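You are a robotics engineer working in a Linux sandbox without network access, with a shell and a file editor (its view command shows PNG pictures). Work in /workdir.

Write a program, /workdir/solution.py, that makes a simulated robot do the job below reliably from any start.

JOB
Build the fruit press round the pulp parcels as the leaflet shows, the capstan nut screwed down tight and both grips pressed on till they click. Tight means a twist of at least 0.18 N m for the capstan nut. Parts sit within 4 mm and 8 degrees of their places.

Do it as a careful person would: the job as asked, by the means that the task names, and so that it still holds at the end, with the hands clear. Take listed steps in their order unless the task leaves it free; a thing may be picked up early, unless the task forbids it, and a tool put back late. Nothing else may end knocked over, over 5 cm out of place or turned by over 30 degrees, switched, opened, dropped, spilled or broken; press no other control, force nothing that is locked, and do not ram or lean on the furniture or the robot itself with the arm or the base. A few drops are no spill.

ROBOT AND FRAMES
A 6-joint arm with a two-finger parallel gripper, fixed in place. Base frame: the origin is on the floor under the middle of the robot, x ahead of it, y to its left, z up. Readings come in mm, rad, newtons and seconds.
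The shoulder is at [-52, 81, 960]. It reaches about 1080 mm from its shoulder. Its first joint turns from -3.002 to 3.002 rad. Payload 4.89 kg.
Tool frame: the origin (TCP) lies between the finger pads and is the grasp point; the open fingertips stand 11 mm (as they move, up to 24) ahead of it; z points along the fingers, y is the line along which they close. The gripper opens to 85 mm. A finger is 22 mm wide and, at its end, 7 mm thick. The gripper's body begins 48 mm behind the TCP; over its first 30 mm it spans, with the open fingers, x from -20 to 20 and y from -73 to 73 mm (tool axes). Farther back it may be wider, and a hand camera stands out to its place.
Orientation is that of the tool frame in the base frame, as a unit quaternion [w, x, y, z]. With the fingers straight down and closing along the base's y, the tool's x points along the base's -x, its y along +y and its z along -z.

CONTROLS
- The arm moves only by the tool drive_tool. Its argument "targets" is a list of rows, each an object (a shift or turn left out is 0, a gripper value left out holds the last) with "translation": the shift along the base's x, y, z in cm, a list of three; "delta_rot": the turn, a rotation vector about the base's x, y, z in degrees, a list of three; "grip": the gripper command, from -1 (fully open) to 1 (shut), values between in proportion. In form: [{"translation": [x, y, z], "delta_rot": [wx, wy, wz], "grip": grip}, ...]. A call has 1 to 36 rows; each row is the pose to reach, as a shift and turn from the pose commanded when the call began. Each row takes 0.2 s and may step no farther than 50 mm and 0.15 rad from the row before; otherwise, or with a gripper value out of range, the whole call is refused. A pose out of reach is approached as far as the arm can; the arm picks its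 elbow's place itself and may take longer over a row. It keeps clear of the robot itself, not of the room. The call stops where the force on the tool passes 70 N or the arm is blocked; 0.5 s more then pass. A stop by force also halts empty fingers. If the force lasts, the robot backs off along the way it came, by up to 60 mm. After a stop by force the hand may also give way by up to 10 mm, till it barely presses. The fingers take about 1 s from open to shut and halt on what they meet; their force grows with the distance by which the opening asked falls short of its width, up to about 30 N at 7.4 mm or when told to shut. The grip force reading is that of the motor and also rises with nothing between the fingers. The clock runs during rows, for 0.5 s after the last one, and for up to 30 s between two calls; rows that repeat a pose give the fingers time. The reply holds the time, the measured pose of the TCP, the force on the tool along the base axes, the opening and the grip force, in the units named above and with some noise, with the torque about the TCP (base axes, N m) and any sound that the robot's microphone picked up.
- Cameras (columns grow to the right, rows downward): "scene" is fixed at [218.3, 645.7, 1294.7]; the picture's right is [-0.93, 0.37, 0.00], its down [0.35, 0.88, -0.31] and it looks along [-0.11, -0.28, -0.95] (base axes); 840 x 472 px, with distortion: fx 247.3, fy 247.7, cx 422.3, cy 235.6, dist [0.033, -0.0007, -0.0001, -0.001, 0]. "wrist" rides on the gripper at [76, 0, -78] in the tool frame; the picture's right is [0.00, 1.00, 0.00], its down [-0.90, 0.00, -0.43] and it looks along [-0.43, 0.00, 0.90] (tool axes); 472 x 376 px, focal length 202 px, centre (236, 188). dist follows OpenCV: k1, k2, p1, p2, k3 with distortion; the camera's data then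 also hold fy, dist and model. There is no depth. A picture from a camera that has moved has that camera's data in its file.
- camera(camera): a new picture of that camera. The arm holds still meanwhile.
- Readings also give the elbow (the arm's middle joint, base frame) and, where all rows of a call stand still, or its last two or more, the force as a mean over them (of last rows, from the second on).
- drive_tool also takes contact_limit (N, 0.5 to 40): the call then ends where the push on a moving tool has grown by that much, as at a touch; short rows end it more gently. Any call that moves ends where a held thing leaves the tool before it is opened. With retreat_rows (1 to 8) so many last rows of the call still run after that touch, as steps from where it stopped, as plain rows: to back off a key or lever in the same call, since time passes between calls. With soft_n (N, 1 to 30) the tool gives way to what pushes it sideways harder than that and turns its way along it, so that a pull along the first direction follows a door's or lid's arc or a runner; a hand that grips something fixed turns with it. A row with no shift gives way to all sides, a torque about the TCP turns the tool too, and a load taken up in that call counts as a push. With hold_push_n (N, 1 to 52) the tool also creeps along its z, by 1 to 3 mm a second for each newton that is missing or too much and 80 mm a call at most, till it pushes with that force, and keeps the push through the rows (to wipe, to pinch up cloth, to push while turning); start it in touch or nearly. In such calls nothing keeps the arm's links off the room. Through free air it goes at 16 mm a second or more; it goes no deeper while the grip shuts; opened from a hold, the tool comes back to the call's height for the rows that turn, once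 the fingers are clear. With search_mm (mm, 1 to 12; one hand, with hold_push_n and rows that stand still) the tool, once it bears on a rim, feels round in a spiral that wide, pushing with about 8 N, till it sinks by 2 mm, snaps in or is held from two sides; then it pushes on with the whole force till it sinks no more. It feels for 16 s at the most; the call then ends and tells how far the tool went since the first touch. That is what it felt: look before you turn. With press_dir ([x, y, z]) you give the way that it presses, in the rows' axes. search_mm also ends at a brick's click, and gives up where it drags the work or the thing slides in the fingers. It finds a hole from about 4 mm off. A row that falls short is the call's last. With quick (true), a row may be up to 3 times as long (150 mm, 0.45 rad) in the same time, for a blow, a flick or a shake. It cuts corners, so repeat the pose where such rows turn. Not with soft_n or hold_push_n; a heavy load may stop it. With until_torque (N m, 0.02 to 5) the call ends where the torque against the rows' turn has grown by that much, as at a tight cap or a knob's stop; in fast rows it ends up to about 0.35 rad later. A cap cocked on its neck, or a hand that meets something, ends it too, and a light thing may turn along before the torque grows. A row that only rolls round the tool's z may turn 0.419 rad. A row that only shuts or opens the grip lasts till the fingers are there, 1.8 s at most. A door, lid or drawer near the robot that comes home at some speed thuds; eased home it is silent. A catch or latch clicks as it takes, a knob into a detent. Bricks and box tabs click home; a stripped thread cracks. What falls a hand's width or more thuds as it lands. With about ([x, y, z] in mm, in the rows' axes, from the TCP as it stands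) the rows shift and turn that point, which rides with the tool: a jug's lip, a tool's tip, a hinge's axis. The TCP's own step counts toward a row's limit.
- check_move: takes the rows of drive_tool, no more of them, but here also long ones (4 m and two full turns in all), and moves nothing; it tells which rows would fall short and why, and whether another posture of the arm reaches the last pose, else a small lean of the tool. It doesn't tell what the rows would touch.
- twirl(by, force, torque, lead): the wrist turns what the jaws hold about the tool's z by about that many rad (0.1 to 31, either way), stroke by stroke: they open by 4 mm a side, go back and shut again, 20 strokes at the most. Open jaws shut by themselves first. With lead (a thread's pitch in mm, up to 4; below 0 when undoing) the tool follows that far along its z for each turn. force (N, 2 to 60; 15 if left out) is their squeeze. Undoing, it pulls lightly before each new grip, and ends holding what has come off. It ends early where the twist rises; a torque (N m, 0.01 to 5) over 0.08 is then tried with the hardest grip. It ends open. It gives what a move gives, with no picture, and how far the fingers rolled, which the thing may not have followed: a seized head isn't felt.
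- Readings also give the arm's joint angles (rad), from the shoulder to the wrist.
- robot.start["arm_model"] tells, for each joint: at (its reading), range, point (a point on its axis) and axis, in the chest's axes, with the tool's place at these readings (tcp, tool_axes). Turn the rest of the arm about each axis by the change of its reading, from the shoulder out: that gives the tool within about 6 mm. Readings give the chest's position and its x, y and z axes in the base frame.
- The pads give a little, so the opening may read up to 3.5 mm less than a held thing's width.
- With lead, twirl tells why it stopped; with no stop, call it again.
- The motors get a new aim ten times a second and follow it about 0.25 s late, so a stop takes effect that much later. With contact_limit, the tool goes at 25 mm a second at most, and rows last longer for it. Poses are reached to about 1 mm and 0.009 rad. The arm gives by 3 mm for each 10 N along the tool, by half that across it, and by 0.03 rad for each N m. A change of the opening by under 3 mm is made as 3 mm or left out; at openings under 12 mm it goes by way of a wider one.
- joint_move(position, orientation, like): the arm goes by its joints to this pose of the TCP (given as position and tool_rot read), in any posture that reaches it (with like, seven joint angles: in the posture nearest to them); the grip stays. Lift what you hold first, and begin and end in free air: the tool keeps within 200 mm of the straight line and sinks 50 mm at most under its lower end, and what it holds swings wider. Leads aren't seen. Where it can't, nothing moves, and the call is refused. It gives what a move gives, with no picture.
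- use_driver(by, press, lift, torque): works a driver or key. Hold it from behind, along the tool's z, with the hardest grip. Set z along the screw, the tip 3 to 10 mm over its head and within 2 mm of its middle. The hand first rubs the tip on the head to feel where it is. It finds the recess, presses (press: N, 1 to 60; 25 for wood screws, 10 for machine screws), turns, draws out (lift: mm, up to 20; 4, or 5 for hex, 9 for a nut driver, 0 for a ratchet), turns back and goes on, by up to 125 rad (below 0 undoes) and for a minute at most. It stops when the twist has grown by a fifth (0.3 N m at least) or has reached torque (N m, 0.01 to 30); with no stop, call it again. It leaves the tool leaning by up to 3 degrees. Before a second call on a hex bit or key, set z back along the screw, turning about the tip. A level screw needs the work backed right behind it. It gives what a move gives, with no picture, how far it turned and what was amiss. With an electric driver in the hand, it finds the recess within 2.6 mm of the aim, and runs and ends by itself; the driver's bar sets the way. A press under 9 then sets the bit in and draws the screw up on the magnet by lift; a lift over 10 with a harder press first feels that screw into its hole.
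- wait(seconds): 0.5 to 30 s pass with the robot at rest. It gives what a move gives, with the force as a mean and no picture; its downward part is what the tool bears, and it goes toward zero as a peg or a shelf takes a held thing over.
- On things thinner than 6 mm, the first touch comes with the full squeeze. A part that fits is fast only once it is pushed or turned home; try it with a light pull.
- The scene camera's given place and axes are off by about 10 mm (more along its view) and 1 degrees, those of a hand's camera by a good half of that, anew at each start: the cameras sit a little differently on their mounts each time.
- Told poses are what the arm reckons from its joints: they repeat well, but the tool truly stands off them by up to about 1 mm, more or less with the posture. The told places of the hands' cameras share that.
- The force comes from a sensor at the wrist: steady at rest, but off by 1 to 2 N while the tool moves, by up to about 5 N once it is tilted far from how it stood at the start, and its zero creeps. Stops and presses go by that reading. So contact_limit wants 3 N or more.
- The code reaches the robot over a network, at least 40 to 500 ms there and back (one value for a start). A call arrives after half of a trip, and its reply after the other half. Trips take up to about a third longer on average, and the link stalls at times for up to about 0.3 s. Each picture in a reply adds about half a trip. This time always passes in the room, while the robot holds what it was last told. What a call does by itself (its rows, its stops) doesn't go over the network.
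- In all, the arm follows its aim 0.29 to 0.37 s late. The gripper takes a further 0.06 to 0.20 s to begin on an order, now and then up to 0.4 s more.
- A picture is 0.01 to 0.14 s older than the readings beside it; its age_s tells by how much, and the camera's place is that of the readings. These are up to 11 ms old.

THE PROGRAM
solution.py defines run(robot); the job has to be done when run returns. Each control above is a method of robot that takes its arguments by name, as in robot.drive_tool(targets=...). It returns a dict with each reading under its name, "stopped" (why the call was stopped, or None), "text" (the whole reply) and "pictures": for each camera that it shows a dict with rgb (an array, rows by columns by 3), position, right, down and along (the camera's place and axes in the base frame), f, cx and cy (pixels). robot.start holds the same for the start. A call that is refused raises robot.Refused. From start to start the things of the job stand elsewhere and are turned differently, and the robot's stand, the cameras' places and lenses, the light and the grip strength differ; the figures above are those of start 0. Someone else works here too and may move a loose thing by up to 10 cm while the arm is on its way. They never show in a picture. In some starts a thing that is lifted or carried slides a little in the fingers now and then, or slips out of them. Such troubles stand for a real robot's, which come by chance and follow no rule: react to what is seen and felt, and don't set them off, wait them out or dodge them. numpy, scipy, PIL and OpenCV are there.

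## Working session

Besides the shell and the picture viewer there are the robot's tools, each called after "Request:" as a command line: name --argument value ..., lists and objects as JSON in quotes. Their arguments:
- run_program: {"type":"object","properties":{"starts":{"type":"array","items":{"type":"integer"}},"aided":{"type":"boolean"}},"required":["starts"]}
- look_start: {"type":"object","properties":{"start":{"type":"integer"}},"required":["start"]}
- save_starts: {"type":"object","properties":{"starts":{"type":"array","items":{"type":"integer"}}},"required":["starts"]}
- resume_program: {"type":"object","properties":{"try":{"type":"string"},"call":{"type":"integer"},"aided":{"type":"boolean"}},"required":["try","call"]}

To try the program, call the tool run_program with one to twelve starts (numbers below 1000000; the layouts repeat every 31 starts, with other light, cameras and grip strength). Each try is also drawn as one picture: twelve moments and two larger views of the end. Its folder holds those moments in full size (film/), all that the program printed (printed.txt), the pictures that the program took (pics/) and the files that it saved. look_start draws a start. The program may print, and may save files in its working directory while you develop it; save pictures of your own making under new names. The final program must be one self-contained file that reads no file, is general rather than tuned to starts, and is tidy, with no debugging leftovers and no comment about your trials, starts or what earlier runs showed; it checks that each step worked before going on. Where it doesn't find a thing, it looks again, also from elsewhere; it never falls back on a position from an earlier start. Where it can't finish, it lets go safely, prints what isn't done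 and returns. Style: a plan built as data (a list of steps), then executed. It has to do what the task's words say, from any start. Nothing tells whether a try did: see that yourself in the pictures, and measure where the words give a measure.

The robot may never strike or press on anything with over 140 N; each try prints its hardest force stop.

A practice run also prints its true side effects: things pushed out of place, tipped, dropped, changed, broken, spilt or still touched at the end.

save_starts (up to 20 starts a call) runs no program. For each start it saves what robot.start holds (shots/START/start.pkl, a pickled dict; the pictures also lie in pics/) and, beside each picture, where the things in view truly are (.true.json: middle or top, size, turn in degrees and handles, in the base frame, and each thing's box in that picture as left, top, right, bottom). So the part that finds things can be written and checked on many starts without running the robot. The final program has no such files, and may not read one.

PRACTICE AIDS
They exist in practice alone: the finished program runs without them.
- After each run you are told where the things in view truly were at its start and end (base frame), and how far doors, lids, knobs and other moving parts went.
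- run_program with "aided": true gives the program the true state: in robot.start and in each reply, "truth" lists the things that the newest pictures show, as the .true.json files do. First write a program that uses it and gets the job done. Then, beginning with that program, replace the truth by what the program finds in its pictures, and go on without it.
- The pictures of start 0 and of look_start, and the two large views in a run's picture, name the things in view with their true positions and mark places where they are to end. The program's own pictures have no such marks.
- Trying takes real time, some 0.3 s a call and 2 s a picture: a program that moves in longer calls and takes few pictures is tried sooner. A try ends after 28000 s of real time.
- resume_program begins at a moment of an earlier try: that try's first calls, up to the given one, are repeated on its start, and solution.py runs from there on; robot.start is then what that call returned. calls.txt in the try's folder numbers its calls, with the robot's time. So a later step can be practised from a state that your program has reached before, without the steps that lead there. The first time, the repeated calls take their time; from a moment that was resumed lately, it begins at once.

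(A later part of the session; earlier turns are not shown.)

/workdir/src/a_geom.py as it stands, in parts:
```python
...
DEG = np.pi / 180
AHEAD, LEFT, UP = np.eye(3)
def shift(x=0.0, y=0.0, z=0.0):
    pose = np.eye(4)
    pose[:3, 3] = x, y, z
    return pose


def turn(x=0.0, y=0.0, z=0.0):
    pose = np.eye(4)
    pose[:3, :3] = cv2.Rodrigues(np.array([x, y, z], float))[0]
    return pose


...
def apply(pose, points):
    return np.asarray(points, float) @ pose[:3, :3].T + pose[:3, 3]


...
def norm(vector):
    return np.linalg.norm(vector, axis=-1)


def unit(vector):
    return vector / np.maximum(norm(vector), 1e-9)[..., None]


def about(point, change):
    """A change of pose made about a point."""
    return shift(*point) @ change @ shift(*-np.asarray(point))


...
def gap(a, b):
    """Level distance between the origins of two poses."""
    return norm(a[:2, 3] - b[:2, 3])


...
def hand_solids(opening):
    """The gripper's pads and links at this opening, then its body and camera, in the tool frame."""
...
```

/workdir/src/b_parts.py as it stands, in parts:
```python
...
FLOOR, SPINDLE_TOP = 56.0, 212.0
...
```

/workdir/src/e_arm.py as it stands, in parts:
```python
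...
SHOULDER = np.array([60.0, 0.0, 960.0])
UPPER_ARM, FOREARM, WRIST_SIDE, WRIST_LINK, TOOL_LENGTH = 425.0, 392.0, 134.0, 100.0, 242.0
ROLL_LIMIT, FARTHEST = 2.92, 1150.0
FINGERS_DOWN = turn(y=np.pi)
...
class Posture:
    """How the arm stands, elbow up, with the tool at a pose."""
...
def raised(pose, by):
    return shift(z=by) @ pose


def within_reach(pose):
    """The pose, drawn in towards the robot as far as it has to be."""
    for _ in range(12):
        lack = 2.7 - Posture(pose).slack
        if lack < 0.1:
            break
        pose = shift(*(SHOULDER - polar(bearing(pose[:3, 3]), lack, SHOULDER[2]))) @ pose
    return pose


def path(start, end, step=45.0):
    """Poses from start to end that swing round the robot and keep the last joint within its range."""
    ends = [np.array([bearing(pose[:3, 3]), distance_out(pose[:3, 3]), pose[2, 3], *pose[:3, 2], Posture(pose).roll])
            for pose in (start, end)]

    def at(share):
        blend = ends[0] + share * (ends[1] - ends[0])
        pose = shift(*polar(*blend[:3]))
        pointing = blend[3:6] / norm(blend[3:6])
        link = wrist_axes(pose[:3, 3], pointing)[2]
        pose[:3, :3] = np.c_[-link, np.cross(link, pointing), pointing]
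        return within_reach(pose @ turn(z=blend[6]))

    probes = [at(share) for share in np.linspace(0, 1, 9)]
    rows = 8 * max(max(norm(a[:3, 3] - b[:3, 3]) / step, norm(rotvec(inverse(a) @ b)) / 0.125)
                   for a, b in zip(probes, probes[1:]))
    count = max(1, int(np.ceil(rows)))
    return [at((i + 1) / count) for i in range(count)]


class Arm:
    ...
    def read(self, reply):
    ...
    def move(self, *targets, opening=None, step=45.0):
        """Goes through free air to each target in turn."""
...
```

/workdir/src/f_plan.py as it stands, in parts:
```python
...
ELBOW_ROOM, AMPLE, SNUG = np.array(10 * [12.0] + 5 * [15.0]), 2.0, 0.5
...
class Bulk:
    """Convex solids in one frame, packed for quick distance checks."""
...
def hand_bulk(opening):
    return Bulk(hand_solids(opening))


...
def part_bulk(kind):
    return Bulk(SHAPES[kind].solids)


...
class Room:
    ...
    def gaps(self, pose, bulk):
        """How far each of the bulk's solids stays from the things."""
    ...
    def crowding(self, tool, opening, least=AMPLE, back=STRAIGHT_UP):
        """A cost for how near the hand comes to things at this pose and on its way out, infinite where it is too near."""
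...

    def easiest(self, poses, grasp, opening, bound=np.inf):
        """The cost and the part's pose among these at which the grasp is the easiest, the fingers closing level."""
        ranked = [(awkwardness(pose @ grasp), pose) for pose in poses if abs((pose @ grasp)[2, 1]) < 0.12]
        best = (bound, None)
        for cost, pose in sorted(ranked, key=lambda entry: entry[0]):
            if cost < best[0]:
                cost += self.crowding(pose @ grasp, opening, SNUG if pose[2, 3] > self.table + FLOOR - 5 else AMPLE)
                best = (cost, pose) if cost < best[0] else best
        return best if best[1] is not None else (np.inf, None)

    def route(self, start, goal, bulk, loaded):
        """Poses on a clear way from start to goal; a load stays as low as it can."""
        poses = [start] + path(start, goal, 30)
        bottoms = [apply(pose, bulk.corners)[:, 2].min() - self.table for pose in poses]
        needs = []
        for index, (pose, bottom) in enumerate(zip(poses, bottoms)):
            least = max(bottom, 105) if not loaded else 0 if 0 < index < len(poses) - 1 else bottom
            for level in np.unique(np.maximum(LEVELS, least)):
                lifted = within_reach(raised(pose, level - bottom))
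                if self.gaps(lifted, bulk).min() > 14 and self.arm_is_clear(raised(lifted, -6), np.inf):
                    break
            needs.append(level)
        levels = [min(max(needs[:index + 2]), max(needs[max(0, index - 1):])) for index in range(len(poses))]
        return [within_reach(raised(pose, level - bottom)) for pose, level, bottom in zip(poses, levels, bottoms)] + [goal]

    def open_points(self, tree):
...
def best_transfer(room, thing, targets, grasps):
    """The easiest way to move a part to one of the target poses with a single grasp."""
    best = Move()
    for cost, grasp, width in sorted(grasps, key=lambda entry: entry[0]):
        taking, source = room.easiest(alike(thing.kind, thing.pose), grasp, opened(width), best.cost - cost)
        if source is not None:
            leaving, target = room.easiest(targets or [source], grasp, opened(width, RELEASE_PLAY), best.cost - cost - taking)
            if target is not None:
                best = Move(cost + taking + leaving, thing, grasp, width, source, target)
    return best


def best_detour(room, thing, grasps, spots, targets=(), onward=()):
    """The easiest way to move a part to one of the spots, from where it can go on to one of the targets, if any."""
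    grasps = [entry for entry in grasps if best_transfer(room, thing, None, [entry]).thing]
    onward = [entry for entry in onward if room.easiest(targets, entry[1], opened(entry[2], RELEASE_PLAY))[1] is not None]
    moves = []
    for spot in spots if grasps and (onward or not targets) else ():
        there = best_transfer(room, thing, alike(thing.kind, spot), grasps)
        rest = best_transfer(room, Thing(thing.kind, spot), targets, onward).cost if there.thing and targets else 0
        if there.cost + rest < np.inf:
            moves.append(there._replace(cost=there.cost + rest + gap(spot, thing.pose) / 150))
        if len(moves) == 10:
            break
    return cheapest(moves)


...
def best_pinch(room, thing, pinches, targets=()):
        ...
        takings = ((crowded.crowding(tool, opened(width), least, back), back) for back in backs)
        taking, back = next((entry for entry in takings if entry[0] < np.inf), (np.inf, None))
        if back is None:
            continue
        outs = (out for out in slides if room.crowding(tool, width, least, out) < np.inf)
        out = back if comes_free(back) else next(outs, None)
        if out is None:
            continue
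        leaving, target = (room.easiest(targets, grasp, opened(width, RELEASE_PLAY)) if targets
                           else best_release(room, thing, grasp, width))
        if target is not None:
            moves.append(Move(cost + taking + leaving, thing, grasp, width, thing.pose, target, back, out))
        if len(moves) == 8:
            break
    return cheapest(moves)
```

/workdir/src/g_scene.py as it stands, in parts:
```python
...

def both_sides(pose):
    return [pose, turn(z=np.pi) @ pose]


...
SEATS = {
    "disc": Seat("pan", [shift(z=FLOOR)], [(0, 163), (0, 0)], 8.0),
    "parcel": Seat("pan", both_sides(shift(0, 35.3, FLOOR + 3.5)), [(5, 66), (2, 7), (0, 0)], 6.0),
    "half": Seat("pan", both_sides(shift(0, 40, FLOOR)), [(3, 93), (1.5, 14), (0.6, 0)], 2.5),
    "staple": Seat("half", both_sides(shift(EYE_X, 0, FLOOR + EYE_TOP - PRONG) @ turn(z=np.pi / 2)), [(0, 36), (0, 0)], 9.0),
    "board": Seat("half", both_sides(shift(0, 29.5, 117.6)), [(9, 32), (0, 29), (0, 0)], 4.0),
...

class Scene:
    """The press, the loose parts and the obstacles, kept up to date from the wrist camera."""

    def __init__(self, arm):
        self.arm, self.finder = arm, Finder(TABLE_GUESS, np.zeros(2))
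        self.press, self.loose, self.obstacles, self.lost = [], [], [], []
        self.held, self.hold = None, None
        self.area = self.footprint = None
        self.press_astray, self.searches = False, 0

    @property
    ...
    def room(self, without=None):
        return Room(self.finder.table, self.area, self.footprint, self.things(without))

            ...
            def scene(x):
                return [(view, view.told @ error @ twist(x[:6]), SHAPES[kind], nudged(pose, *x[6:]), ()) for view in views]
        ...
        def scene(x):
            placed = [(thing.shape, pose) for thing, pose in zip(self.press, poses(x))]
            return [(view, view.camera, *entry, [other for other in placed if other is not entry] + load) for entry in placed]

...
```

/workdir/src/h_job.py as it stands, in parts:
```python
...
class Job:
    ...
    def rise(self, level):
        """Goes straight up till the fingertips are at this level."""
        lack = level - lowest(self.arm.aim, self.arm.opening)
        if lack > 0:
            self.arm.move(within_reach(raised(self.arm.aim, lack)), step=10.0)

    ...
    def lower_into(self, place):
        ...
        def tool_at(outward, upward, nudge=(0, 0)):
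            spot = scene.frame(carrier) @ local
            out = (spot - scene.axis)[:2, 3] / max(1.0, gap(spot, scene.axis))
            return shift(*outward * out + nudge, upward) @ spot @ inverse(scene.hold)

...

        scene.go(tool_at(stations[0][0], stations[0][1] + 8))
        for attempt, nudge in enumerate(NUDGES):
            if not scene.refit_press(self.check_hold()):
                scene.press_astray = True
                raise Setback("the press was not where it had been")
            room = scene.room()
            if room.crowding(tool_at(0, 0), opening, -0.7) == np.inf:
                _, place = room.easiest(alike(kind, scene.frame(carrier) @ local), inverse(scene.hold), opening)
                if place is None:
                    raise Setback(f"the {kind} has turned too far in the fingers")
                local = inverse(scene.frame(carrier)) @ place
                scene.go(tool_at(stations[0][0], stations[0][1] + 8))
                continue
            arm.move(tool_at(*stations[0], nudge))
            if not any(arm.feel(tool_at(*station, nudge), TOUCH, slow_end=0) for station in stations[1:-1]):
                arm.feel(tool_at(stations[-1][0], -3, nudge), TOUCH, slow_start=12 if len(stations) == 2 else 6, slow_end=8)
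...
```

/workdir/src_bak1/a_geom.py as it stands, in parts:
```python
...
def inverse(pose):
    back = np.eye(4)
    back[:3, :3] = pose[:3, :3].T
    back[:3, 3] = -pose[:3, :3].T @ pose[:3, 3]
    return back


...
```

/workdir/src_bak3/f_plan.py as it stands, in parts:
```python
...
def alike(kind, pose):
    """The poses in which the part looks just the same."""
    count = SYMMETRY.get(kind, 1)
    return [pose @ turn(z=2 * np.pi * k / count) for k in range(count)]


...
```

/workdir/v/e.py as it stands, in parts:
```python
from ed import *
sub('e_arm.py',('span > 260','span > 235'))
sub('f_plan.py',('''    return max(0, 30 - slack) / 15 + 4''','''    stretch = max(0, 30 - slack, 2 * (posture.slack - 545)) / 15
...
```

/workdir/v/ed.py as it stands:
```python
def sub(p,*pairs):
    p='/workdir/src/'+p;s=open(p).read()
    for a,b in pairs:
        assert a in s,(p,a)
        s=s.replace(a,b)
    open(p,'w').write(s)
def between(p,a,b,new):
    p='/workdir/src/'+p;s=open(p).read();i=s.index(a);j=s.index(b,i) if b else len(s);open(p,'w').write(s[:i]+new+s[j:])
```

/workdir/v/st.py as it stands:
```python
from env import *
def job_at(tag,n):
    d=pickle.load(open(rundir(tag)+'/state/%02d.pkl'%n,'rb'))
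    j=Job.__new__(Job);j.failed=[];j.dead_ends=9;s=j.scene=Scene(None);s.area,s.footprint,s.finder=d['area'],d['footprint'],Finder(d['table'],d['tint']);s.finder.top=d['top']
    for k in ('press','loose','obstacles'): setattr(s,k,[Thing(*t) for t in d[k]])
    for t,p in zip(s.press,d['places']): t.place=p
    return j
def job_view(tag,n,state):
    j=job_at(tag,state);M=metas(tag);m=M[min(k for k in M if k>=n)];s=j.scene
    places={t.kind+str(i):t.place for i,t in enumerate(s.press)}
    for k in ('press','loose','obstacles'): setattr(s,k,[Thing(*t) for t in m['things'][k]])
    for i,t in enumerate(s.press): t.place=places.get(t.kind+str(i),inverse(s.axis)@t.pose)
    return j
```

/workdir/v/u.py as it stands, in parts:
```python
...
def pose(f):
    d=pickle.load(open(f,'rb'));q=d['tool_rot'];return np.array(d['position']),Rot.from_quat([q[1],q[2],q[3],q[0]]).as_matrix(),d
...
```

View /workdir/v/t.png

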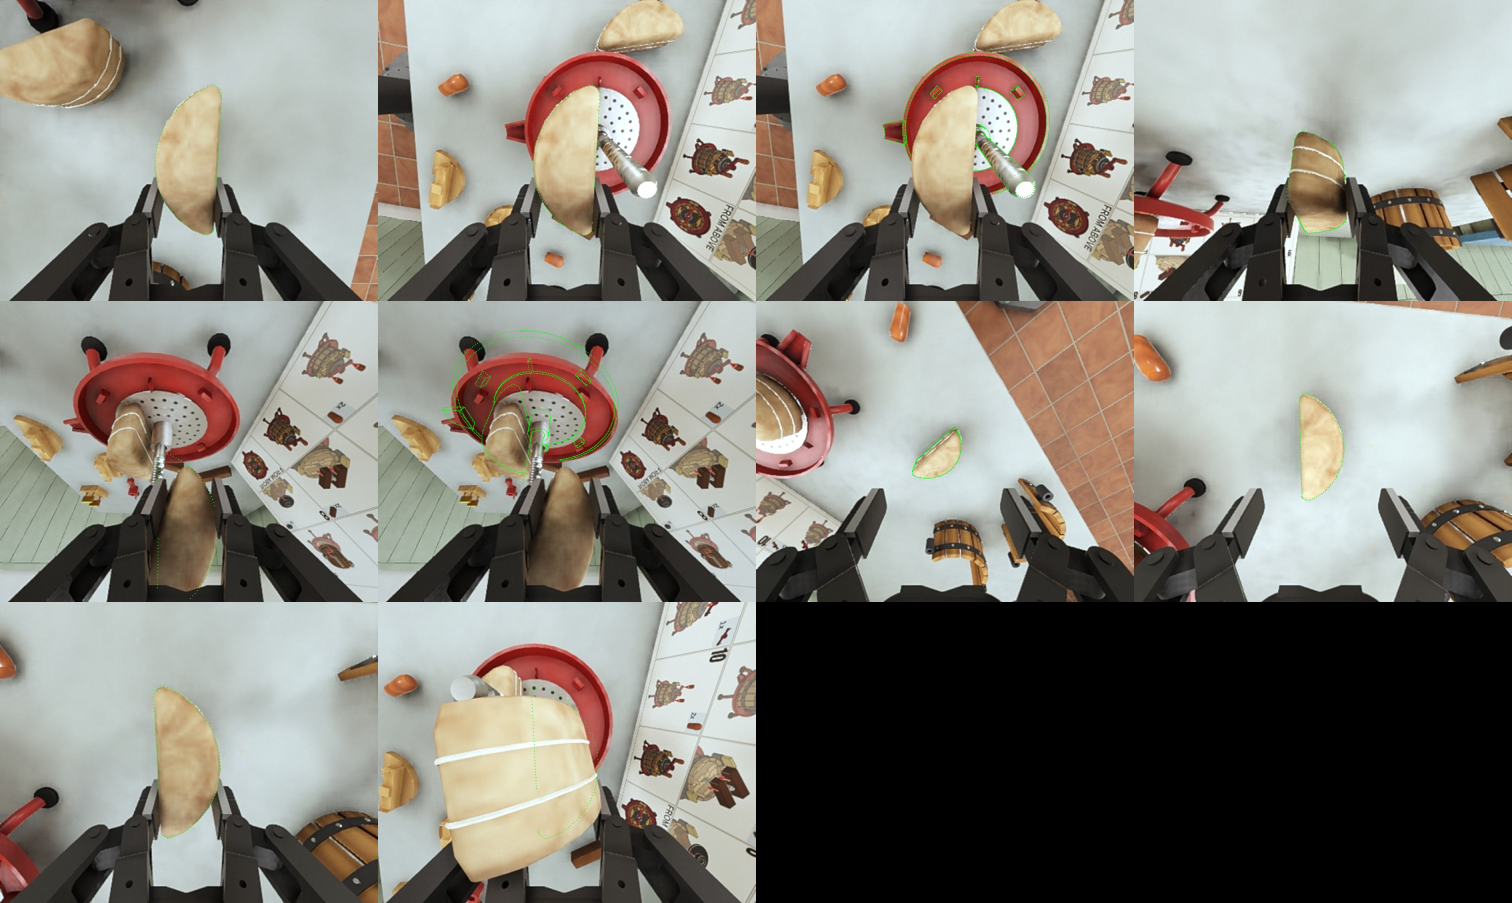

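```bash
cd /workdir/v; cat > t36.py <<'E'
from st import *
for a,b in ((113,115),(137,139)):
    tag='039_start24';M=metas(tag);j=job_view(tag,a,3);s=j.scene;m=M[a]
    s.held=min((t for t in s.loose if t.kind=='parcel'),key=lambda t:gap(t.pose,m['tool']));s.hold=M[b]['hold']
    bulk=s.bulk(38);room=s.room();way=room.route(m['tool'],M[b]['tool'],bulk,True)
    print([t.kind for t in room.things])
    P=[m['tool']]
    for w in way:
        for p in path(P[-1],w,32): P.append(p);print(apply(inverse(s.axis),(p@s.hold)[:3,3]).round(),'gap %.1f'%room.gaps(p,bulk).min(),room.gaps(p,bulk).argmin(),'roll %.2f'%Posture(p).roll,'*' if norm(p[:3,3]-w[:3,3])<.1 else '')
    print()
E
OMP_NUM_THREADS=1 python3 t36.py; sed -n 112,118p ../runs/039_start24/calls.txt | cut -c1-300
```

```text
['pan', 'disc', 'parcel', 'block', 'block', 'plate', 'board', 'board', 'half', 'half', 'grip', 'grip', 'nut', 'staple', 'staple', 'leaflet', 'holder']
[-241. -115.   25.] gap 888.8 15 roll 0.00 *
[-228. -103.   27.] gap 888.8 15 roll 0.11 *
[-214.  -91.   28.] gap 888.8 15 roll 0.21 *
[-201.  -80.   30.] gap 888.8 15 roll 0.32 *
[-186.  -69.   31.] gap 888.8 15 roll 0.43 *
[-179.  -63.   56.] gap 888.8 15 roll 0.48 
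[-171.  -58.   82.] gap 888.8 15 roll 0.53 *
[-164.  -52.   97.] gap 888.8 15 roll 0.59 
[-156.  -47.  112.] gap 888.8 15 roll 0.64 *
[-140.  -37.  112.] gap 888.8 15 roll 0.75 *
[-124.  -27.  112.] gap 25.0 15 roll 0.85 *
[-116.  -22.  132.] gap 24.2 15 roll 0.91 
[-108.  -17.  152.] gap 888.8 15 roll 0.96 *
[-103.  -14.  180.] gap 888.8 15 roll 0.99 
[-97. -11. 208.] gap 888.8 15 roll 1.03 
[-91.  -8. 236.] gap 888.8 15 roll 1.07 *
[-74.   2. 235.] gap 888.8 15 roll 1.17 *
[-57.  11. 234.] gap 888.8 15 roll 1.28 *
[-39.  19. 232.] gap 888.8 15 roll 1.39 *
[-21.  14. 231.] gap 888.8 15 roll 1.49 *
[ -3.   6. 230.] gap 888.8 15 roll 1.60 *
[ -3.  14. 206.] gap -5.7 15 roll 1.60 
[ -3.  21. 182.] gap -6.4 15 roll 1.60 
[ -3.  28. 158.] gap 1.0 15 roll 1.60 
[ -3.  35. 134.] gap 6.7 1 roll 1.60 

['pan', 'disc', 'parcel', 'block', 'block', 'plate', 'board', 'board', 'half', 'half', 'grip', 'grip', 'nut', 'staple', 'staple', 'leaflet', 'holder']
[-240. -114.   27.] gap 929.5 15 roll 0.19 *
[-224. -100.   26.] gap 929.5 15 roll 0.28 *
[-206.  -85.   25.] gap 929.5 15 roll 0.37 *
[-188.  -71.   25.] gap 34.9 3 roll 0.46 *
[-179.  -64.   50.] gap 36.1 1 roll 0.51 
[-170.  -57.   76.] gap 33.0 15 roll 0.56 *
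[-160.  -50.   91.] gap 51.5 3 roll 0.60 
[-150.  -43.  106.] gap 47.4 1 roll 0.65 *
[-130.  -30.  106.] gap 29.2 15 roll 0.74 *
[-120.  -24.  126.] gap 25.7 15 roll 0.79 
[-109.  -17.  146.] gap 44.6 5 roll 0.83 *
[-102.  -19.  175.] gap 43.0 15 roll 0.86 
[-94. -21. 203.] gap 34.5 15 roll 0.89 
[-87. -23. 231.] gap 929.5 15 roll 0.92 *
[-65. -14. 231.] gap 929.5 15 roll 1.01 *
[-43.  -5. 231.] gap 929.5 15 roll 1.10 *
[-20.   2. 231.] gap 929.5 15 roll 1.20 *
[  3.   8. 231.] gap 929.5 15 roll 1.29 *
[  3.  16. 208.] gap -4.3 15 roll 1.29 
[  4.  24. 184.] gap -3.8 15 roll 1.29 
[  4.  31. 161.] gap 3.8 15 roll 1.29 
[  5.  39. 137.] gap 9.5 5 roll 1.29 *

112 253.7 s drive_tool
113 254.0 s camera
114 260.9 s drive_tool
115 261.3 s camera
116 263.3 s wait
117 269.2 s drive_tool
118 273.9 s drive_tool
```

```bash
cd /workdir/v; cat t11.py; grep -n "easiest(" ../src/*.py | cut -c1-60; (OMP_NUM_THREADS=1 timeout 550 python3 t11.py $(seq -s, 0 15) > before0 2>&1 & OMP_NUM_THREADS=1 timeout 550 python3 t11.py $(seq -s, 16 30) > before1 2>&1; wait); head -c 1500 before0; wc -l before0 before1
```

```text
from env import *
# dry run of the planner on true layouts, incl. route check
class FakeArm: pass
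def job_of(s):
    tr=json.load(open(f'../shots/{s}/pics/000_scene.true.json'))['things'];TH=[Thing(*true_pose(t)) for t in tr if t['name'] in KIND]
    for t in TH:
        if t.kind=='grip': t.pose=shift(*apply(t.pose,[0,0,21])[:2],740)@turn(z=heading(t.pose))@LYING['grip']
    pan=TH[0];st=[t for t in TH if t.kind=='staple']
    if not any(t.kind=='holder' for t in TH): H=st[0].pose.copy();H[:3,3]=(st[0].pose+st[1].pose)[:3,3]/2-[0,0,4];TH.append(Thing('holder',H))
    j=Job.__new__(Job);j.failed=[];j.dead_ends=9;sc=j.scene=Scene(None);sc.press=[pan];sc.loose=[t for t in TH if t.kind not in('pan','holder')];sc.obstacles=[t for t in TH if t.kind=='holder']
    sc.footprint=faces_of(np.vstack([apply(t.pose,t.shape.corners)[:,:2] for t in TH if t.kind!='pan']+[apply(pan.pose,ring(85,0))[:,:2]]));sc.area=faces_of(np.array([t.middle[:2] for t in TH]+[SHOULDER[:2]]))
    return j
tl=lambda T:'%+d'%round(np.degrees(np.arccos(-T[2,2]))*(1 if T[2,0]<=1e-6 else -1))
if __name__=='__main__':
  for s in map(int,sys.argv[1:]):
    j=job_of(s);sc=j.scene;o='';t0=time.time()
    for _,act,*a in PLAN[1:-1]:
        kind=a[0] if a else 'nut' if act is Job.screw_down_nut else 'grip'
        if not any(t.kind==kind for t in sc.loose): o+=kind+' ABSENT|';continue
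        for k in range(6):
            try: m=j.choose_move(kind)
            except Trouble: o+=f'{kind} FAIL|';m=None;break
            t=m.thing
            fin=sc.over_press(m.target[:3,3]);A,B=m.source@m.grasp,m.target@m.grasp
            bulk=Bulk(hand_solids(m.width)+[apply(inverse(m.grasp),t.shape.corners)]);up=SEATS[kind].stations[0][1]+8 if fin else 25
            way=sc.room(t).route(raised(A,25),raised(B,up),bulk,True);lv=[apply(P,bulk.corners)[:,2].min()-740 for P in way]
            t.pose=m.target
            if fin:
                o+=f'{kind[:2]}{tl(A)} c{m.cost:.0f} lo{np.mean(np.array(lv)<50)*100:.0f}%|';sc.add_to_press(t,np.eye(4) if kind=='nut' else inverse(sc.frame(SEATS[kind].carrier))@m.target);break
            o+=f'(via {t.kind[:2]}{tl(A)} sl{np.degrees(np.arcsin(abs(A[2,1]))):.0f} w{m.width:.0f} c{m.cost:.0f})'
        if m is None: break
    print(s,o,round(time.time()-t0),flush=True)
../src/f_plan.py:221:    def easiest(self, poses, grasp, ope
../src/f_plan.py:281:        taking, source = room.easiest(a
../src/f_plan.py:283:            leaving, target = room.easi
../src/f_plan.py:292:    onward = [entry for entry in onward
../src/f_plan.py:379:        leaving, target = (room.easiest
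../src/h_job.py:251:                _, place = room.easiest(
Traceback (most recent call last):
  File "/workdir/v/t11.py", line 15, in <module>
    for s in map(int,sys.argv[1:]):
             ~~~^^^^^^^^^^^^^^^^^^
ValueError: invalid literal for int() with base 10: '0,1,2,3,4,5,6,7,8,9,10,11,12,13,14,15'
  5 before0
  5 before1
 10 total
```

```bash
cd /workdir/v; python3 - <<'E'
s=open('t11.py').read()
s=s.replace("""            way=sc.room(t).route(raised(A,25),raised(B,up),bulk,True);lv=[apply(P,bulk.corners)[:,2].min()-740 for P in way]
""","""            outw=SEATS[kind].stations[0][0]*np.r_[(m.target-sc.axis)[:2,3]/max(1,gap(m.target,sc.axis)),0] if fin else np.zeros(3)
            R=sc.room(t);G=shift(*outw)@raised(B,up);way=R.route(raised(A,25),G,bulk,True);P=[raised(A,25)]
            for w in way: P+=path(P[-1],w,8)
            b2=Bulk(hand_solids(m.width)+[apply(inverse(m.grasp),q) for q in t.shape.solids]);g=min(R.gaps(p,b2).min() for p in P[2:]);g0=R.gaps(G,b2).min();sl=Posture(G).slack
            warn=(' !!gap%.0f/%.0f'%(g,g0) if g<min(4,g0-1) else '')+(' !!slack%.0f'%sl if sl<2.6 else '')
""").replace("c{m.cost:.0f} lo{np.mean(np.array(lv)<50)*100:.0f}%|'","c{m.cost:.0f}{warn}|'").replace("c{m.cost:.0f})'","c{m.cost:.0f}{warn})'")
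open('t11.py','w').write(s)
E
ls ../shots | tr '\n' ' '; (OMP_NUM_THREADS=1 timeout 560 python3 t11.py $(seq 0 15) > before0 2>&1 & OMP_NUM_THREADS=1 timeout 560 python3 t11.py $(seq 16 30) > before1 2>&1; wait); cat before0 before1 | cut -c1-330
```

```text
0 1 10 11 12 13 14 15 16 17 18 19 2 20 21 22 23 24 25 26 27 28 29 3 30 31 32 33 4 5 6 62 7 8 9 0 di+46 c4|pa-14 c5|pa-14 c6|ha+38 c4|ha+38 c4|st+14 c2|st+14 c2|bo+38 c8|bo+28 c9|bl+14 c5|(via bl+31 sl10 w27 c17)bl+14 c5|pl+0 c0|nu+0 c0|gr+0 c2|(via gr+46 sl0 w23 c12)gr+0 c2| 28
1 di+46 c4|pa-14 c5|pa-14 c5|ha+38 c3|ha+38 c6|st+14 c2|st+14 c2|bo+28 c9|bo+38 c9|bl+14 c5|bl+14 c5|pl+0 c0|nu+0 c0|gr+0 c2|gr+0 c2| 18
2 di+46 c4|pa+14 c5|pa+38 c8|ha+38 c3|ha+38 c4|st+0 c3|st+14 c3|bo+28 c8|bo+38 c10|bl+14 c5|bl+14 c5|pl+14 c2|nu+0 c0|gr+0 c2|gr+0 c2| 16
3 di+46 c4|pa+28 c5|(via pa+43 sl0 w62 c19)pa-14 c5|ha+38 c4|ha+38 c4|st+0 c3|st+14 c2|bo-28 c9|bo+38 c9|bl+14 c5|(via bl+10 sl10 w27 c16)bl+14 c5|pl+0 c0|nu+0 c0|gr+0 c2|gr+0 c2| 22
4 di+46 c4|pa+28 c5|pa-14 c5|ha+38 c4|ha+38 c4|st+14 c2|st+14 c2|bo+28 c9|bo+38 c10|bl+14 c5|bl+14 c5|pl+14 c2|nu+0 c0|gr+0 c2|gr+0 c2| 19
5 di+46 c4|pa+28 c5|(via pa-33 sl30 w50 c20)pa-14 c6|ha+38 c3|ha+38 c3|st+14 c2|st+14 c2|bo+38 c8|bo+38 c9|bl+14 c6|bl+14 c6|pl+14 c1|nu+0 c0|gr+28 c2|gr+0 c2| 17
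6 di+46 c4|pa-14 c5|pa-14 c6|ha+38 c4|ha+38 c5|st+14 c2|st+14 c2|bo+28 c9|bo+38 c9|bl+14 c5|bl+14 c5|pl+0 c0|nu+0 c0|gr+0 c2|gr+0 c2| 16
7 di+46 c4|pa+28 c5|(via pa+14 sl0 w41 c12)pa-14 c6|ha+38 c3|ha+38 c3|st+14 c2|st+14 c2|bo+38 c8|bo+38 c9|bl+14 c5|bl+14 c5|pl+0 c0|nu+0 c0|gr+0 c2|gr+0 c2| 18
8 di+46 c4|pa-14 c5|pa-14 c6|ha+38 c3|(via ha+46 sl0 w10 c13)ha+38 c4 !!slack-2|st+14 c2|st+14 c2|bo+28 c8|bo+28 c9|bl+14 c5|bl+14 c5|pl+28 c2|nu+0 c0|gr+0 c2|(via gr+14 sl0 w23 c10)gr+0 c2| 21
9 di+46 c4|pa+28 c4|pa+28 c5|ha+38 c3|ha+38 c3|st+14 c2|st+14 c2|bo+38 c9|bo-38 c12|bl+14 c6|bl+14 c6|pl+0 c0|nu+0 c0|gr-28 c2|gr+0 c2| 15
10 di+46 c4|pa+28 c6|(via pa+14 sl0 w41 c11)pa+28 c5|ha+38 c3|ha+38 c3|st+14 c2|st+14 c2|bo+38 c9|bo-38 c11|bl+14 c6|bl+0 c7|pl+0 c0|nu+0 c0|gr-28 c2|gr+0 c2| 15
11 di+46 c4|pa-14 c5|pa-28 c6|ha+38 c4|ha+55 c6|st+0 c3|st+14 c3|bo+28 c9|bo+38 c9|bl+14 c5|bl+14 c5|pl+14 c2|nu+0 c0|gr+0 c2|gr-28 c2| 14
12 di+46 c4|pa-14 c5|pa-14 c6|ha+38 c3|ha+38 c4|st+14 c2|st+14 c2|bo+38 c8|bo+38 c9|bl+14 c5|(via bl-55 sl0 w24 c17)bl+14 c5|pl+0 c0|nu+0 c0|gr+0 c2|gr+0 c2| 18
13 di+46 c4|pa-14 c5|pa-14 c6|ha+38 c3|ha+38 c4|st+14 c2|st+14 c2|bo+38 c9|bo-28 c10|bl+14 c5|bl+14 c5|pl+0 c0|nu+0 c0|gr+0 c2|gr+0 c2| 14
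14 di+46 c4|pa-14 c5|(via ha+38 sl0 w10 c17)(via pa+43 sl20 w49 c21)pa-14 c5|ha+38 c3|ha+38 c4|st+0 c3|st+14 c3|bo+38 c9|bo+28 c9|bl+14 c5|bl+14 c5|pl+0 c0|nu+0 c0|gr+0 c2|gr+0 c2| 21
15 di+46 c4|pa+28 c5|(via pa-24 sl20 w51 c18)pa-14 c5|ha+38 c4|ha+38 c12|st+14 c3|st+14 c2|bo+38 c8|bo+28 c9|bl+14 c5|bl+28 c7|pl+0 c0|nu+0 c0|gr+0 c2|gr+28 c2| 18
16 di+46 c4|pa+28 c5|pa+28 c6|ha+38 c4|ha+38 c4|st+14 c3|st+14 c2|bo+38 c9|bo+38 c10|bl+14 c5|bl+14 c5|pl+0 c0|nu+0 c0|gr+0 c2|gr+0 c4| 18
17 di+46 c4|pa-14 c5|pa-14 c6|ha+38 c3|ha+38 c4|st+14 c2|st+14 c2|bo+38 c9|bo+28 c10|bl+14 c5|bl+14 c6|pl+0 c0|(via nu+14 sl0 w29 c10)nu+0 c0|gr+0 c2|gr+0 c2| 20
18 di+46 c4|pa+28 c5|pa+28 c6|ha+38 c3|ha+38 c4|st+0 c3|st+14 c3|bo+38 c8|bo+38 c9|bl+14 c6|bl+0 c7|pl+0 c0|nu+0 c0|gr+0 c2|gr-14 c2| 15
19 di+46 c3|pa-14 c5|pa-14 c5|ha+38 c3|ha+38 c4|st+14 c2|st+14 c2|bo+38 c9|bo-38 c10|bl+14 c5|bl+46 c9|pl+0 c0|nu+0 c0|gr+0 c2|gr-28 c2| 18
20 di+46 c4|pa+28 c5|(via pa+22 sl10 w46 c14)pa-14 c6|ha+38 c3|ha+38 c4|st+14 c2|st+14 c2|bo+38 c7|bo+38 c9|bl+14 c6|bl+14 c6|pl+14 c1|nu+0 c0|gr-28 c2|gr+28 c2| 18
21 di+46 c4|pa-14 c5|(via pa+30 sl10 w46 c16)pa+28 c6|ha+38 c4|ha+38 c4|st+0 c3|st+14 c3|bo+28 c9|bo+38 c9|bl+14 c5|bl+14 c5|pl+0 c0|nu+0 c0|gr+0 c2|gr+0 c2| 20
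22 di+46 c4|pa+28 c5|pa+28 c7|ha+38 c3|ha+38 c10|st+14 c2|st+14 c2|bo+38 c8|bo+38 c8|bl+14 c5|bl+14 c5|pl+14 c1|nu+0 c0|gr-28 c2|gr+0 c2| 14
23 di+46 c4|pa+28 c5|pa-14 c6|ha+38 c3|ha+38 c3|st+14 c2|st+14 c2|bo+28 c8|bo+38 c9|bl+14 c5|bl+14 c6|pl+0 c0|nu+0 c0|gr-28 c3|gr+0 c2| 15
24 di+46 c4|pa+28 c5|pa-14 c7 !!gap-9/7 !!slack-0|ha+38 c3|(via ha+28 sl0 w10 c10)ha+38 c4|st+14 c2|st+14 c2|bo+28 c9|bo+28 c10 !!gap-6/4|bl+14 c5|bl+28 c7|pl+0 c1|nu+0 c1|gr+0 c2|gr+0 c2| 16
25 di+46 c4|pa-14 c5|pa+28 c7|ha+38 c4|ha+38 c4|st+14 c3|st+14 c2|bo+28 c9|bo+38 c9|bl+14 c5|bl+14 c5|pl+28 c2|nu+0 c0|gr+28 c2|gr+0 c2| 15
26 di+46 c4|pa+28 c5|pa+14 c7|ha+38 c4|ha+38 c4|st+0 c3|st+14 c3|bo+28 c9|bo-28 c9|bl+14 c5|bl+14 c5|pl+0 c0|nu+0 c0|gr+0 c2|gr+0 c2| 16
27 di+46 c4|pa-14 c5|pa-14 c5|ha+38 c4|ha+38 c4|st+14 c3|st+14 c2|bo+38 c9|bo+38 c10|bl+14 c5|bl+14 c5|pl+14 c2|nu+0 c0|gr+0 c2|gr+0 c2| 16
28 di+46 c4|pa+28 c5|pa-14 c7|ha+38 c3|ha+38 c5|st+14 c2|st+14 c2|bo+38 c8|bo+28 c9|bl+14 c6|bl+0 c7|pl+38 c2|nu+0 c0|gr+28 c2|gr+0 c2| 13
29 di+46 c4|pa-14 c5|pa-14 c6|ha+38 c3|ha+38 c4|st+14 c2|st+14 c2|bo+28 c8|bo+38 c9|bl+14 c5|bl-14 c6|pl+0 c0|nu+0 c0|gr+0 c2|gr+0 c2| 16
30 di+46 c4|pa-14 c5|pa-28 c6|ha+38 c3|ha+38 c4|st+14 c3|st+14 c2|bo+28 c9|bo+38 c9|bl+14 c5|bl+14 c5|pl+0 c0|nu+0 c0|gr+0 c2|gr+28 c2| 16
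```

```bash
cd /workdir/v; python3 - <<'E'
from ed import *
sub('f_plan.py',
('''    def easiest(self, poses, grasp, opening, bound=np.inf):
        """The cost and the part's pose among these at which the grasp is the easiest, the fingers closing level."""
''','''    def lifts_clear(self, kind, pose, grasp, opening, level):
        """Whether hand and part get straight up to this level, or stay clear where the arm has to draw them in."""
        tool, bulks = pose @ grasp, ((pose, part_bulk(kind)), (pose @ grasp, hand_bulk(round(opening))))
        for lift in np.arange(self.table + level - pose[2, 3], 30, -15):
            drawn = (within_reach(raised(tool, lift)) - tool)[:3, 3]
            if norm(drawn[:2]) < 0.1:
                break
            if lift < SEATS[kind].stations[0][1] + 20 and level > 200:
                return False
            if any(self.gaps(shift(*drawn) @ at, bulk).min() < min(6, self.gaps(raised(at, lift), bulk).min()) for at, bulk in bulks):
                return False
        return True

    def easiest(self, kind, poses, grasp, opening, bound=np.inf):
        """The cost and the part's pose among these at which the grasp is the easiest, the fingers closing level."""
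'''),
('''                cost += self.crowding(pose @ grasp, opening, SNUG if pose[2, 3] > self.table + FLOOR - 5 else AMPLE)
                best = (cost, pose) if cost < best[0] else best
''','''                least, level = (SNUG, 232) if pose[2, 3] > self.table + FLOOR - 5 else (AMPLE, 105)
                cost += self.crowding(pose @ grasp, opening, least)
                best = (cost, pose) if cost < best[0] and self.lifts_clear(kind, pose, grasp, opening, level) else best
'''),
('''        return [within_reach(raised(pose, level - bottom)) for pose, level, bottom in zip(poses, levels, bottoms)] + [goal]
''','''        lifts = np.subtract(levels, bottoms)
        way = [raised(start, lift) for lift in np.arange(45, lifts[0], 45)] + list(map(raised, poses, lifts))
        way += [raised(goal, lift) for lift in np.arange(30, lifts[-1], 30)[::-1]]
        return [within_reach(pose) for pose in way] + [goal]
'''),
('room.easiest(alike(thing.kind, thing.pose), grasp','room.easiest(thing.kind, alike(thing.kind, thing.pose), grasp'),
('room.easiest(targets or [source], grasp','room.easiest(thing.kind, targets or [source], grasp'),
('room.easiest(targets, entry[1]','room.easiest(thing.kind, targets, entry[1]'),
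('room.easiest(targets, grasp','room.easiest(thing.kind, targets, grasp'))
sub('h_job.py',('room.easiest(alike(kind,','room.easiest(kind, alike(kind,'))
E
grep -n "way.pop" -B4 -A2 ../src/g_scene.py
```

```text
59-        """Travels clear of everything to the goal."""
60-        bulk = self.bulk(max(self.arm.opening, opening or 0))
61-        way = self.room().route(self.arm.aim, goal, bulk, self.held is not None and not high)
62-        if opening is not None and opening > self.arm.opening + 3:
63:            self.arm.move(way.pop(0))
64-        self.arm.move(*way, opening=opening, step=45.0 if self.held is None else 32.0)
65-
```

```bash
cd /workdir/v; python3 - <<'E'
from ed import *
sub('f_plan.py',
('''        way = [raised(start, lift) for lift in np.arange(45, lifts[0], 45)] + list(map(raised, poses, lifts))
        way += [raised(goal, lift) for lift in np.arange(30, lifts[-1], 30)[::-1]]
        return [within_reach(pose) for pose in way] + [goal]
''','''        descent = [raised(goal, lift) for lift in np.arange(30, lifts[-1], 30)[::-1]]
        return [within_reach(pose) for pose in [*map(raised, poses, lifts), *descent]] + [goal]
'''),
('''    def lifts_clear(self, kind, pose, grasp, opening, level):
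        """Whether hand and part get straight up to this level, or stay clear where the arm has to draw them in."""
        tool, bulks = pose @ grasp, ((pose, part_bulk(kind)), (pose @ grasp, hand_bulk(round(opening))))
        for lift in np.arange(self.table + level - pose[2, 3], 30, -15):
''','''    def lifts_clear(self, kind, pose, grasp, opening, on_press):
        """Whether hand and part get straight up to a carrying height, or stay clear where the arm has to draw them in."""
        tool, bulks = pose @ grasp, ((pose, part_bulk(kind)), (pose @ grasp, hand_bulk(round(opening))))
        for lift in np.arange(self.table + (SPINDLE_TOP + 20 if on_press else 105) - pose[2, 3], 30, -15):
'''),
('''            if lift < SEATS[kind].stations[0][1] + 20 and level > 200:''','''            if on_press and lift < SEATS[kind].stations[0][1] + 24:'''),
('''                least, level = (SNUG, 232) if pose[2, 3] > self.table + FLOOR - 5 else (AMPLE, 105)
                cost += self.crowding(pose @ grasp, opening, least)
                best = (cost, pose) if cost < best[0] and self.lifts_clear(kind, pose, grasp, opening, level) else best
''','''                on_press = pose[2, 3] > self.table + FLOOR - 5
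                cost += self.crowding(pose @ grasp, opening, SNUG if on_press else AMPLE)
                best = (cost, pose) if cost < best[0] and self.lifts_clear(kind, pose, grasp, opening, on_press) else best
'''))
g=open('../src/g_scene.py').read()
a=g.index('\n\ndef both_sides');b=g.index('\n\nclass Scene')
blk=g[a:b];open('../src/g_scene.py','w').write(g[:a]+g[b:])
open('../src/b_parts.py','a').write(blk)
E
tail -25 ../src/b_parts.py | cut -c1-100; sed -n 1,14p ../src/g_scene.py;  (OMP_NUM_THREADS=1 timeout 560 python3 t11.py $(seq 0 15) > after0 2>&1 & OMP_NUM_THREADS=1 timeout 560 python3 t11.py $(seq 16 30) > after1 2>&1; wait); diff <(cat before0 before1 | sed 's/ [0-9]*$//') <(cat after0 after1| sed 's/ [0-9]*$//') | grep '^[<>]' | sort -k2,2n -s
```

```text
    rests = [lying(kind)[2, :3]]
    for up in SHAPES[kind].settle(directions(150)):
        if (np.array(rests) @ up).max() < np.cos(12 * DEG):
            rests.append(up)
    return np.array(rests)


def both_sides(pose):
    return [pose, turn(z=np.pi) @ pose]


# The kind of part that carries a part, its places in that frame, the stations on its way down as (o
# offsets, and the height over its place under which it counts as having gone in.
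Seat = namedtuple("Seat", "carrier places stations entered")
SEATS = {
    "disc": Seat("pan", [shift(z=FLOOR)], [(0, 163), (0, 0)], 8.0),
    "parcel": Seat("pan", both_sides(shift(0, 35.3, FLOOR + 3.5)), [(5, 66), (2, 7), (0, 0)], 6.0),
    "half": Seat("pan", both_sides(shift(0, 40, FLOOR)), [(3, 93), (1.5, 14), (0.6, 0)], 2.5),
    "staple": Seat("half", both_sides(shift(EYE_X, 0, FLOOR + EYE_TOP - PRONG) @ turn(z=np.pi / 2)),
    "board": Seat("half", both_sides(shift(0, 29.5, 117.6)), [(9, 32), (0, 29), (0, 0)], 4.0),
    "block": Seat("board", both_sides(shift(24, 0, 147.4) @ turn(z=np.pi / 2)), [(1, 30), (0, 0)], 3
    "plate": Seat("pan", [shift(z=171.7)], [(0, 48), (0, 0)], 6.0),
    "nut": Seat("pan", [shift(z=189.9)], [(0, 30), (0, 0)], 15.5),
    "grip": Seat("nut", both_sides(shift(PIN_X, 0, ARM_TOP)), [(0, 22), (0, 0)], 5.0),
}


# ---------------------------------------------------------------- what the robot knows of the table

LOOSE_KINDS = ["disc", "rack", "plate", "nut"] + 2 * ["parcel", "half", "board", "block", "grip"]
TABLE_GUESS = 740.0
# The middle of the pads in the tool frame, and the same with z along the camera's line of sight.
PADS = shift(z=14.0)
SIGHT = PADS @ turn(y=-40 * DEG)


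class Scene:
    """The press, the loose parts and the obstacles, kept up to date from the wrist camera."""

< 8 di+46 c4|pa-14 c5|pa-14 c6|ha+38 c3|(via ha+46 sl0 w10 c13)ha+38 c4 !!slack-2|st+14 c2|st+14 c2|bo+28 c8|bo+28 c9|bl+14 c5|bl+14 c5|pl+28 c2|nu+0 c0|gr+0 c2|(via gr+14 sl0 w23 c10)gr+0 c2|
> 8 di+46 c4|pa-14 c5|pa-14 c6|ha+38 c3|(via ha+46 sl0 w10 c13)ha+38 c4|st+14 c2|st+14 c2|bo+28 c8|bo+28 c9|bl+14 c5|bl+14 c5|pl+28 c2|nu+0 c0|gr+0 c2|(via gr+14 sl0 w23 c10)gr+0 c2|
< 15 di+46 c4|pa+28 c5|(via pa-24 sl20 w51 c18)pa-14 c5|ha+38 c4|ha+38 c12|st+14 c3|st+14 c2|bo+38 c8|bo+28 c9|bl+14 c5|bl+28 c7|pl+0 c0|nu+0 c0|gr+0 c2|gr+28 c2|
> 15 di+46 c4|pa+28 c5|(via pa-24 sl20 w51 c18)pa-14 c5|ha+38 c4|(via ha+38 sl0 w10 c16)ha+38 c3|st+14 c3|st+14 c2|bo+38 c8|bo+28 c9|bl+14 c5|bl+28 c7|pl+0 c0|nu+0 c0|gr+0 c2|gr+28 c2|
< 24 di+46 c4|pa+28 c5|pa-14 c7 !!gap-9/7 !!slack-0|ha+38 c3|(via ha+28 sl0 w10 c10)ha+38 c4|st+14 c2|st+14 c2|bo+28 c9|bo+28 c10 !!gap-6/4|bl+14 c5|bl+28 c7|pl+0 c1|nu+0 c1|gr+0 c2|gr+0 c2|
> 24 di+46 c4|pa+28 c5|(via pa+0 sl0 w41 c9)(via pa+15 sl3 w41 c8)(via pa+15 sl3 w41 c8)(via pa+15 sl3 w41 c8)(via pa+15 sl3 w41 c8)(via pa+15 sl3 w41 c8)ha+38 c3|(via ha+28 sl0 w10 c9)ha+28 c3|st+14 c2|st+14 c2|bo+28 c9|bo+28 c10 !!gap-4/4|bl+14 c5|bl+28 c7|pl+0 c1|nu+0 c1|gr+0 c2|gr+0 c2|
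```

```bash
cd /workdir/v; python3 - <<'E'
from ed import *
between('e_arm.py','def within_reach(pose):','def path(start','''def within_reach(pose, lean=0.0):
    """The pose, its fingers leant outwards by up to this angle and then drawn in, as far as the arm's reach asks."""
    for _ in range(16):
        lack = 2.7 - Posture(pose).slack
        if lack < 0.1:
            break
        out, angle = unit((pose[:3, 3] - SHOULDER) * (1, 1, 0)), min(lean, lack / TOOL_LENGTH)
        pose = (about(pose[:3, 3], turn(*angle * np.cross(out, UP))) if angle else shift(*-lack * out)) @ pose
        lean -= angle
    return pose


''')
sub('e_arm.py',('ROLL_LIMIT, FARTHEST = 2.92, 1150.0','ROLL_LIMIT, FARTHEST, CARRYING_LEAN = 2.92, 1150.0, 9 * DEG'))
between('f_plan.py','    def lifts_clear(','    def easiest(','''    def lifts_clear(self, kind, pose, grasp, opening, level):
        """Whether hand and part get straight up to this level, or stay clear where the arm's reach makes them give way."""
        bulks = (inverse(grasp), part_bulk(kind)), (np.eye(4), hand_bulk(round(opening)))
        for lift in np.arange(self.table + level - pose[2, 3], 30, -15):
            straight = raised(pose @ grasp, lift)
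            if Posture(straight).possible:
                break
            given = within_reach(straight, CARRYING_LEAN)
            if any(self.gaps(given @ at, bulk).min() < min(4, self.gaps(straight @ at, bulk).min() - 1) for at, bulk in bulks):
                return False
        return True

''')
sub('f_plan.py',
('''                on_press = pose[2, 3] > self.table + FLOOR - 5
                cost += self.crowding(pose @ grasp, opening, SNUG if on_press else AMPLE)
                best = (cost, pose) if cost < best[0] and self.lifts_clear(kind, pose, grasp, opening, on_press) else best
''','''                least, level = (SNUG, SPINDLE_TOP + 20) if pose[2, 3] > self.table + FLOOR - 5 else (AMPLE, 105)
                cost += self.crowding(pose @ grasp, opening, least)
                best = (cost, pose) if cost < best[0] and self.lifts_clear(kind, pose, grasp, opening, level) else best
'''),
('lifted = within_reach(raised(pose, level - bottom))','lifted = within_reach(raised(pose, level - bottom), CARRYING_LEAN)'),
('[within_reach(pose) for pose in [*map','[within_reach(pose, CARRYING_LEAN) for pose in [*map'))
sub('h_job.py',
('return shift(*outward * out + nudge, upward) @ spot @ inverse(scene.hold)','return within_reach(shift(*outward * out + nudge, upward) @ spot @ inverse(scene.hold), CARRYING_LEAN)'),
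('self.arm.move(within_reach(raised(self.arm.aim, lack)), step=10.0)','self.arm.move(within_reach(raised(self.arm.aim, lack), CARRYING_LEAN), step=10.0)'))
s=open('t11.py').read().replace("G=shift(*outw)@raised(B,up);","G=within_reach(shift(*outw)@raised(B,up),CARRYING_LEAN);");open('t11.py','w').write(s)
E
(OMP_NUM_THREADS=1 timeout 560 python3 t11.py $(seq 0 15) > after0 2>&1 & OMP_NUM_THREADS=1 timeout 560 python3 t11.py $(seq 16 30) > after1 2>&1; wait); diff <(cat before0 before1 | sed 's/ [0-9]*$//') <(cat after0 after1| sed 's/ [0-9]*$//') | grep '^[<>]' | sort -k2,2n -s; grep -c . after0 after1
```

```text
< 8 di+46 c4|pa-14 c5|pa-14 c6|ha+38 c3|(via ha+46 sl0 w10 c13)ha+38 c4 !!slack-2|st+14 c2|st+14 c2|bo+28 c8|bo+28 c9|bl+14 c5|bl+14 c5|pl+28 c2|nu+0 c0|gr+0 c2|(via gr+14 sl0 w23 c10)gr+0 c2|
> 8 di+46 c4|pa-14 c5|pa-14 c6|ha+38 c3|(via ha+46 sl0 w10 c13)ha+38 c4|st+14 c2|st+14 c2|bo+28 c8|bo+28 c9|bl+14 c5|bl+14 c5|pl+28 c2|nu+0 c0|gr+0 c2|(via gr+14 sl0 w23 c10)gr+0 c2|
< 24 di+46 c4|pa+28 c5|pa-14 c7 !!gap-9/7 !!slack-0|ha+38 c3|(via ha+28 sl0 w10 c10)ha+38 c4|st+14 c2|st+14 c2|bo+28 c9|bo+28 c10 !!gap-6/4|bl+14 c5|bl+28 c7|pl+0 c1|nu+0 c1|gr+0 c2|gr+0 c2|
> 24 di+46 c4|pa+28 c5|pa-14 c7|ha+38 c3|(via ha+28 sl0 w10 c10)ha+38 c4|st+14 c2|st+14 c2|bo+28 c9|bo+28 c10|bl+14 c5|bl+28 c7|pl+0 c1|nu+0 c1|gr+0 c2|gr+0 c2|
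after0:16
after1:15
```

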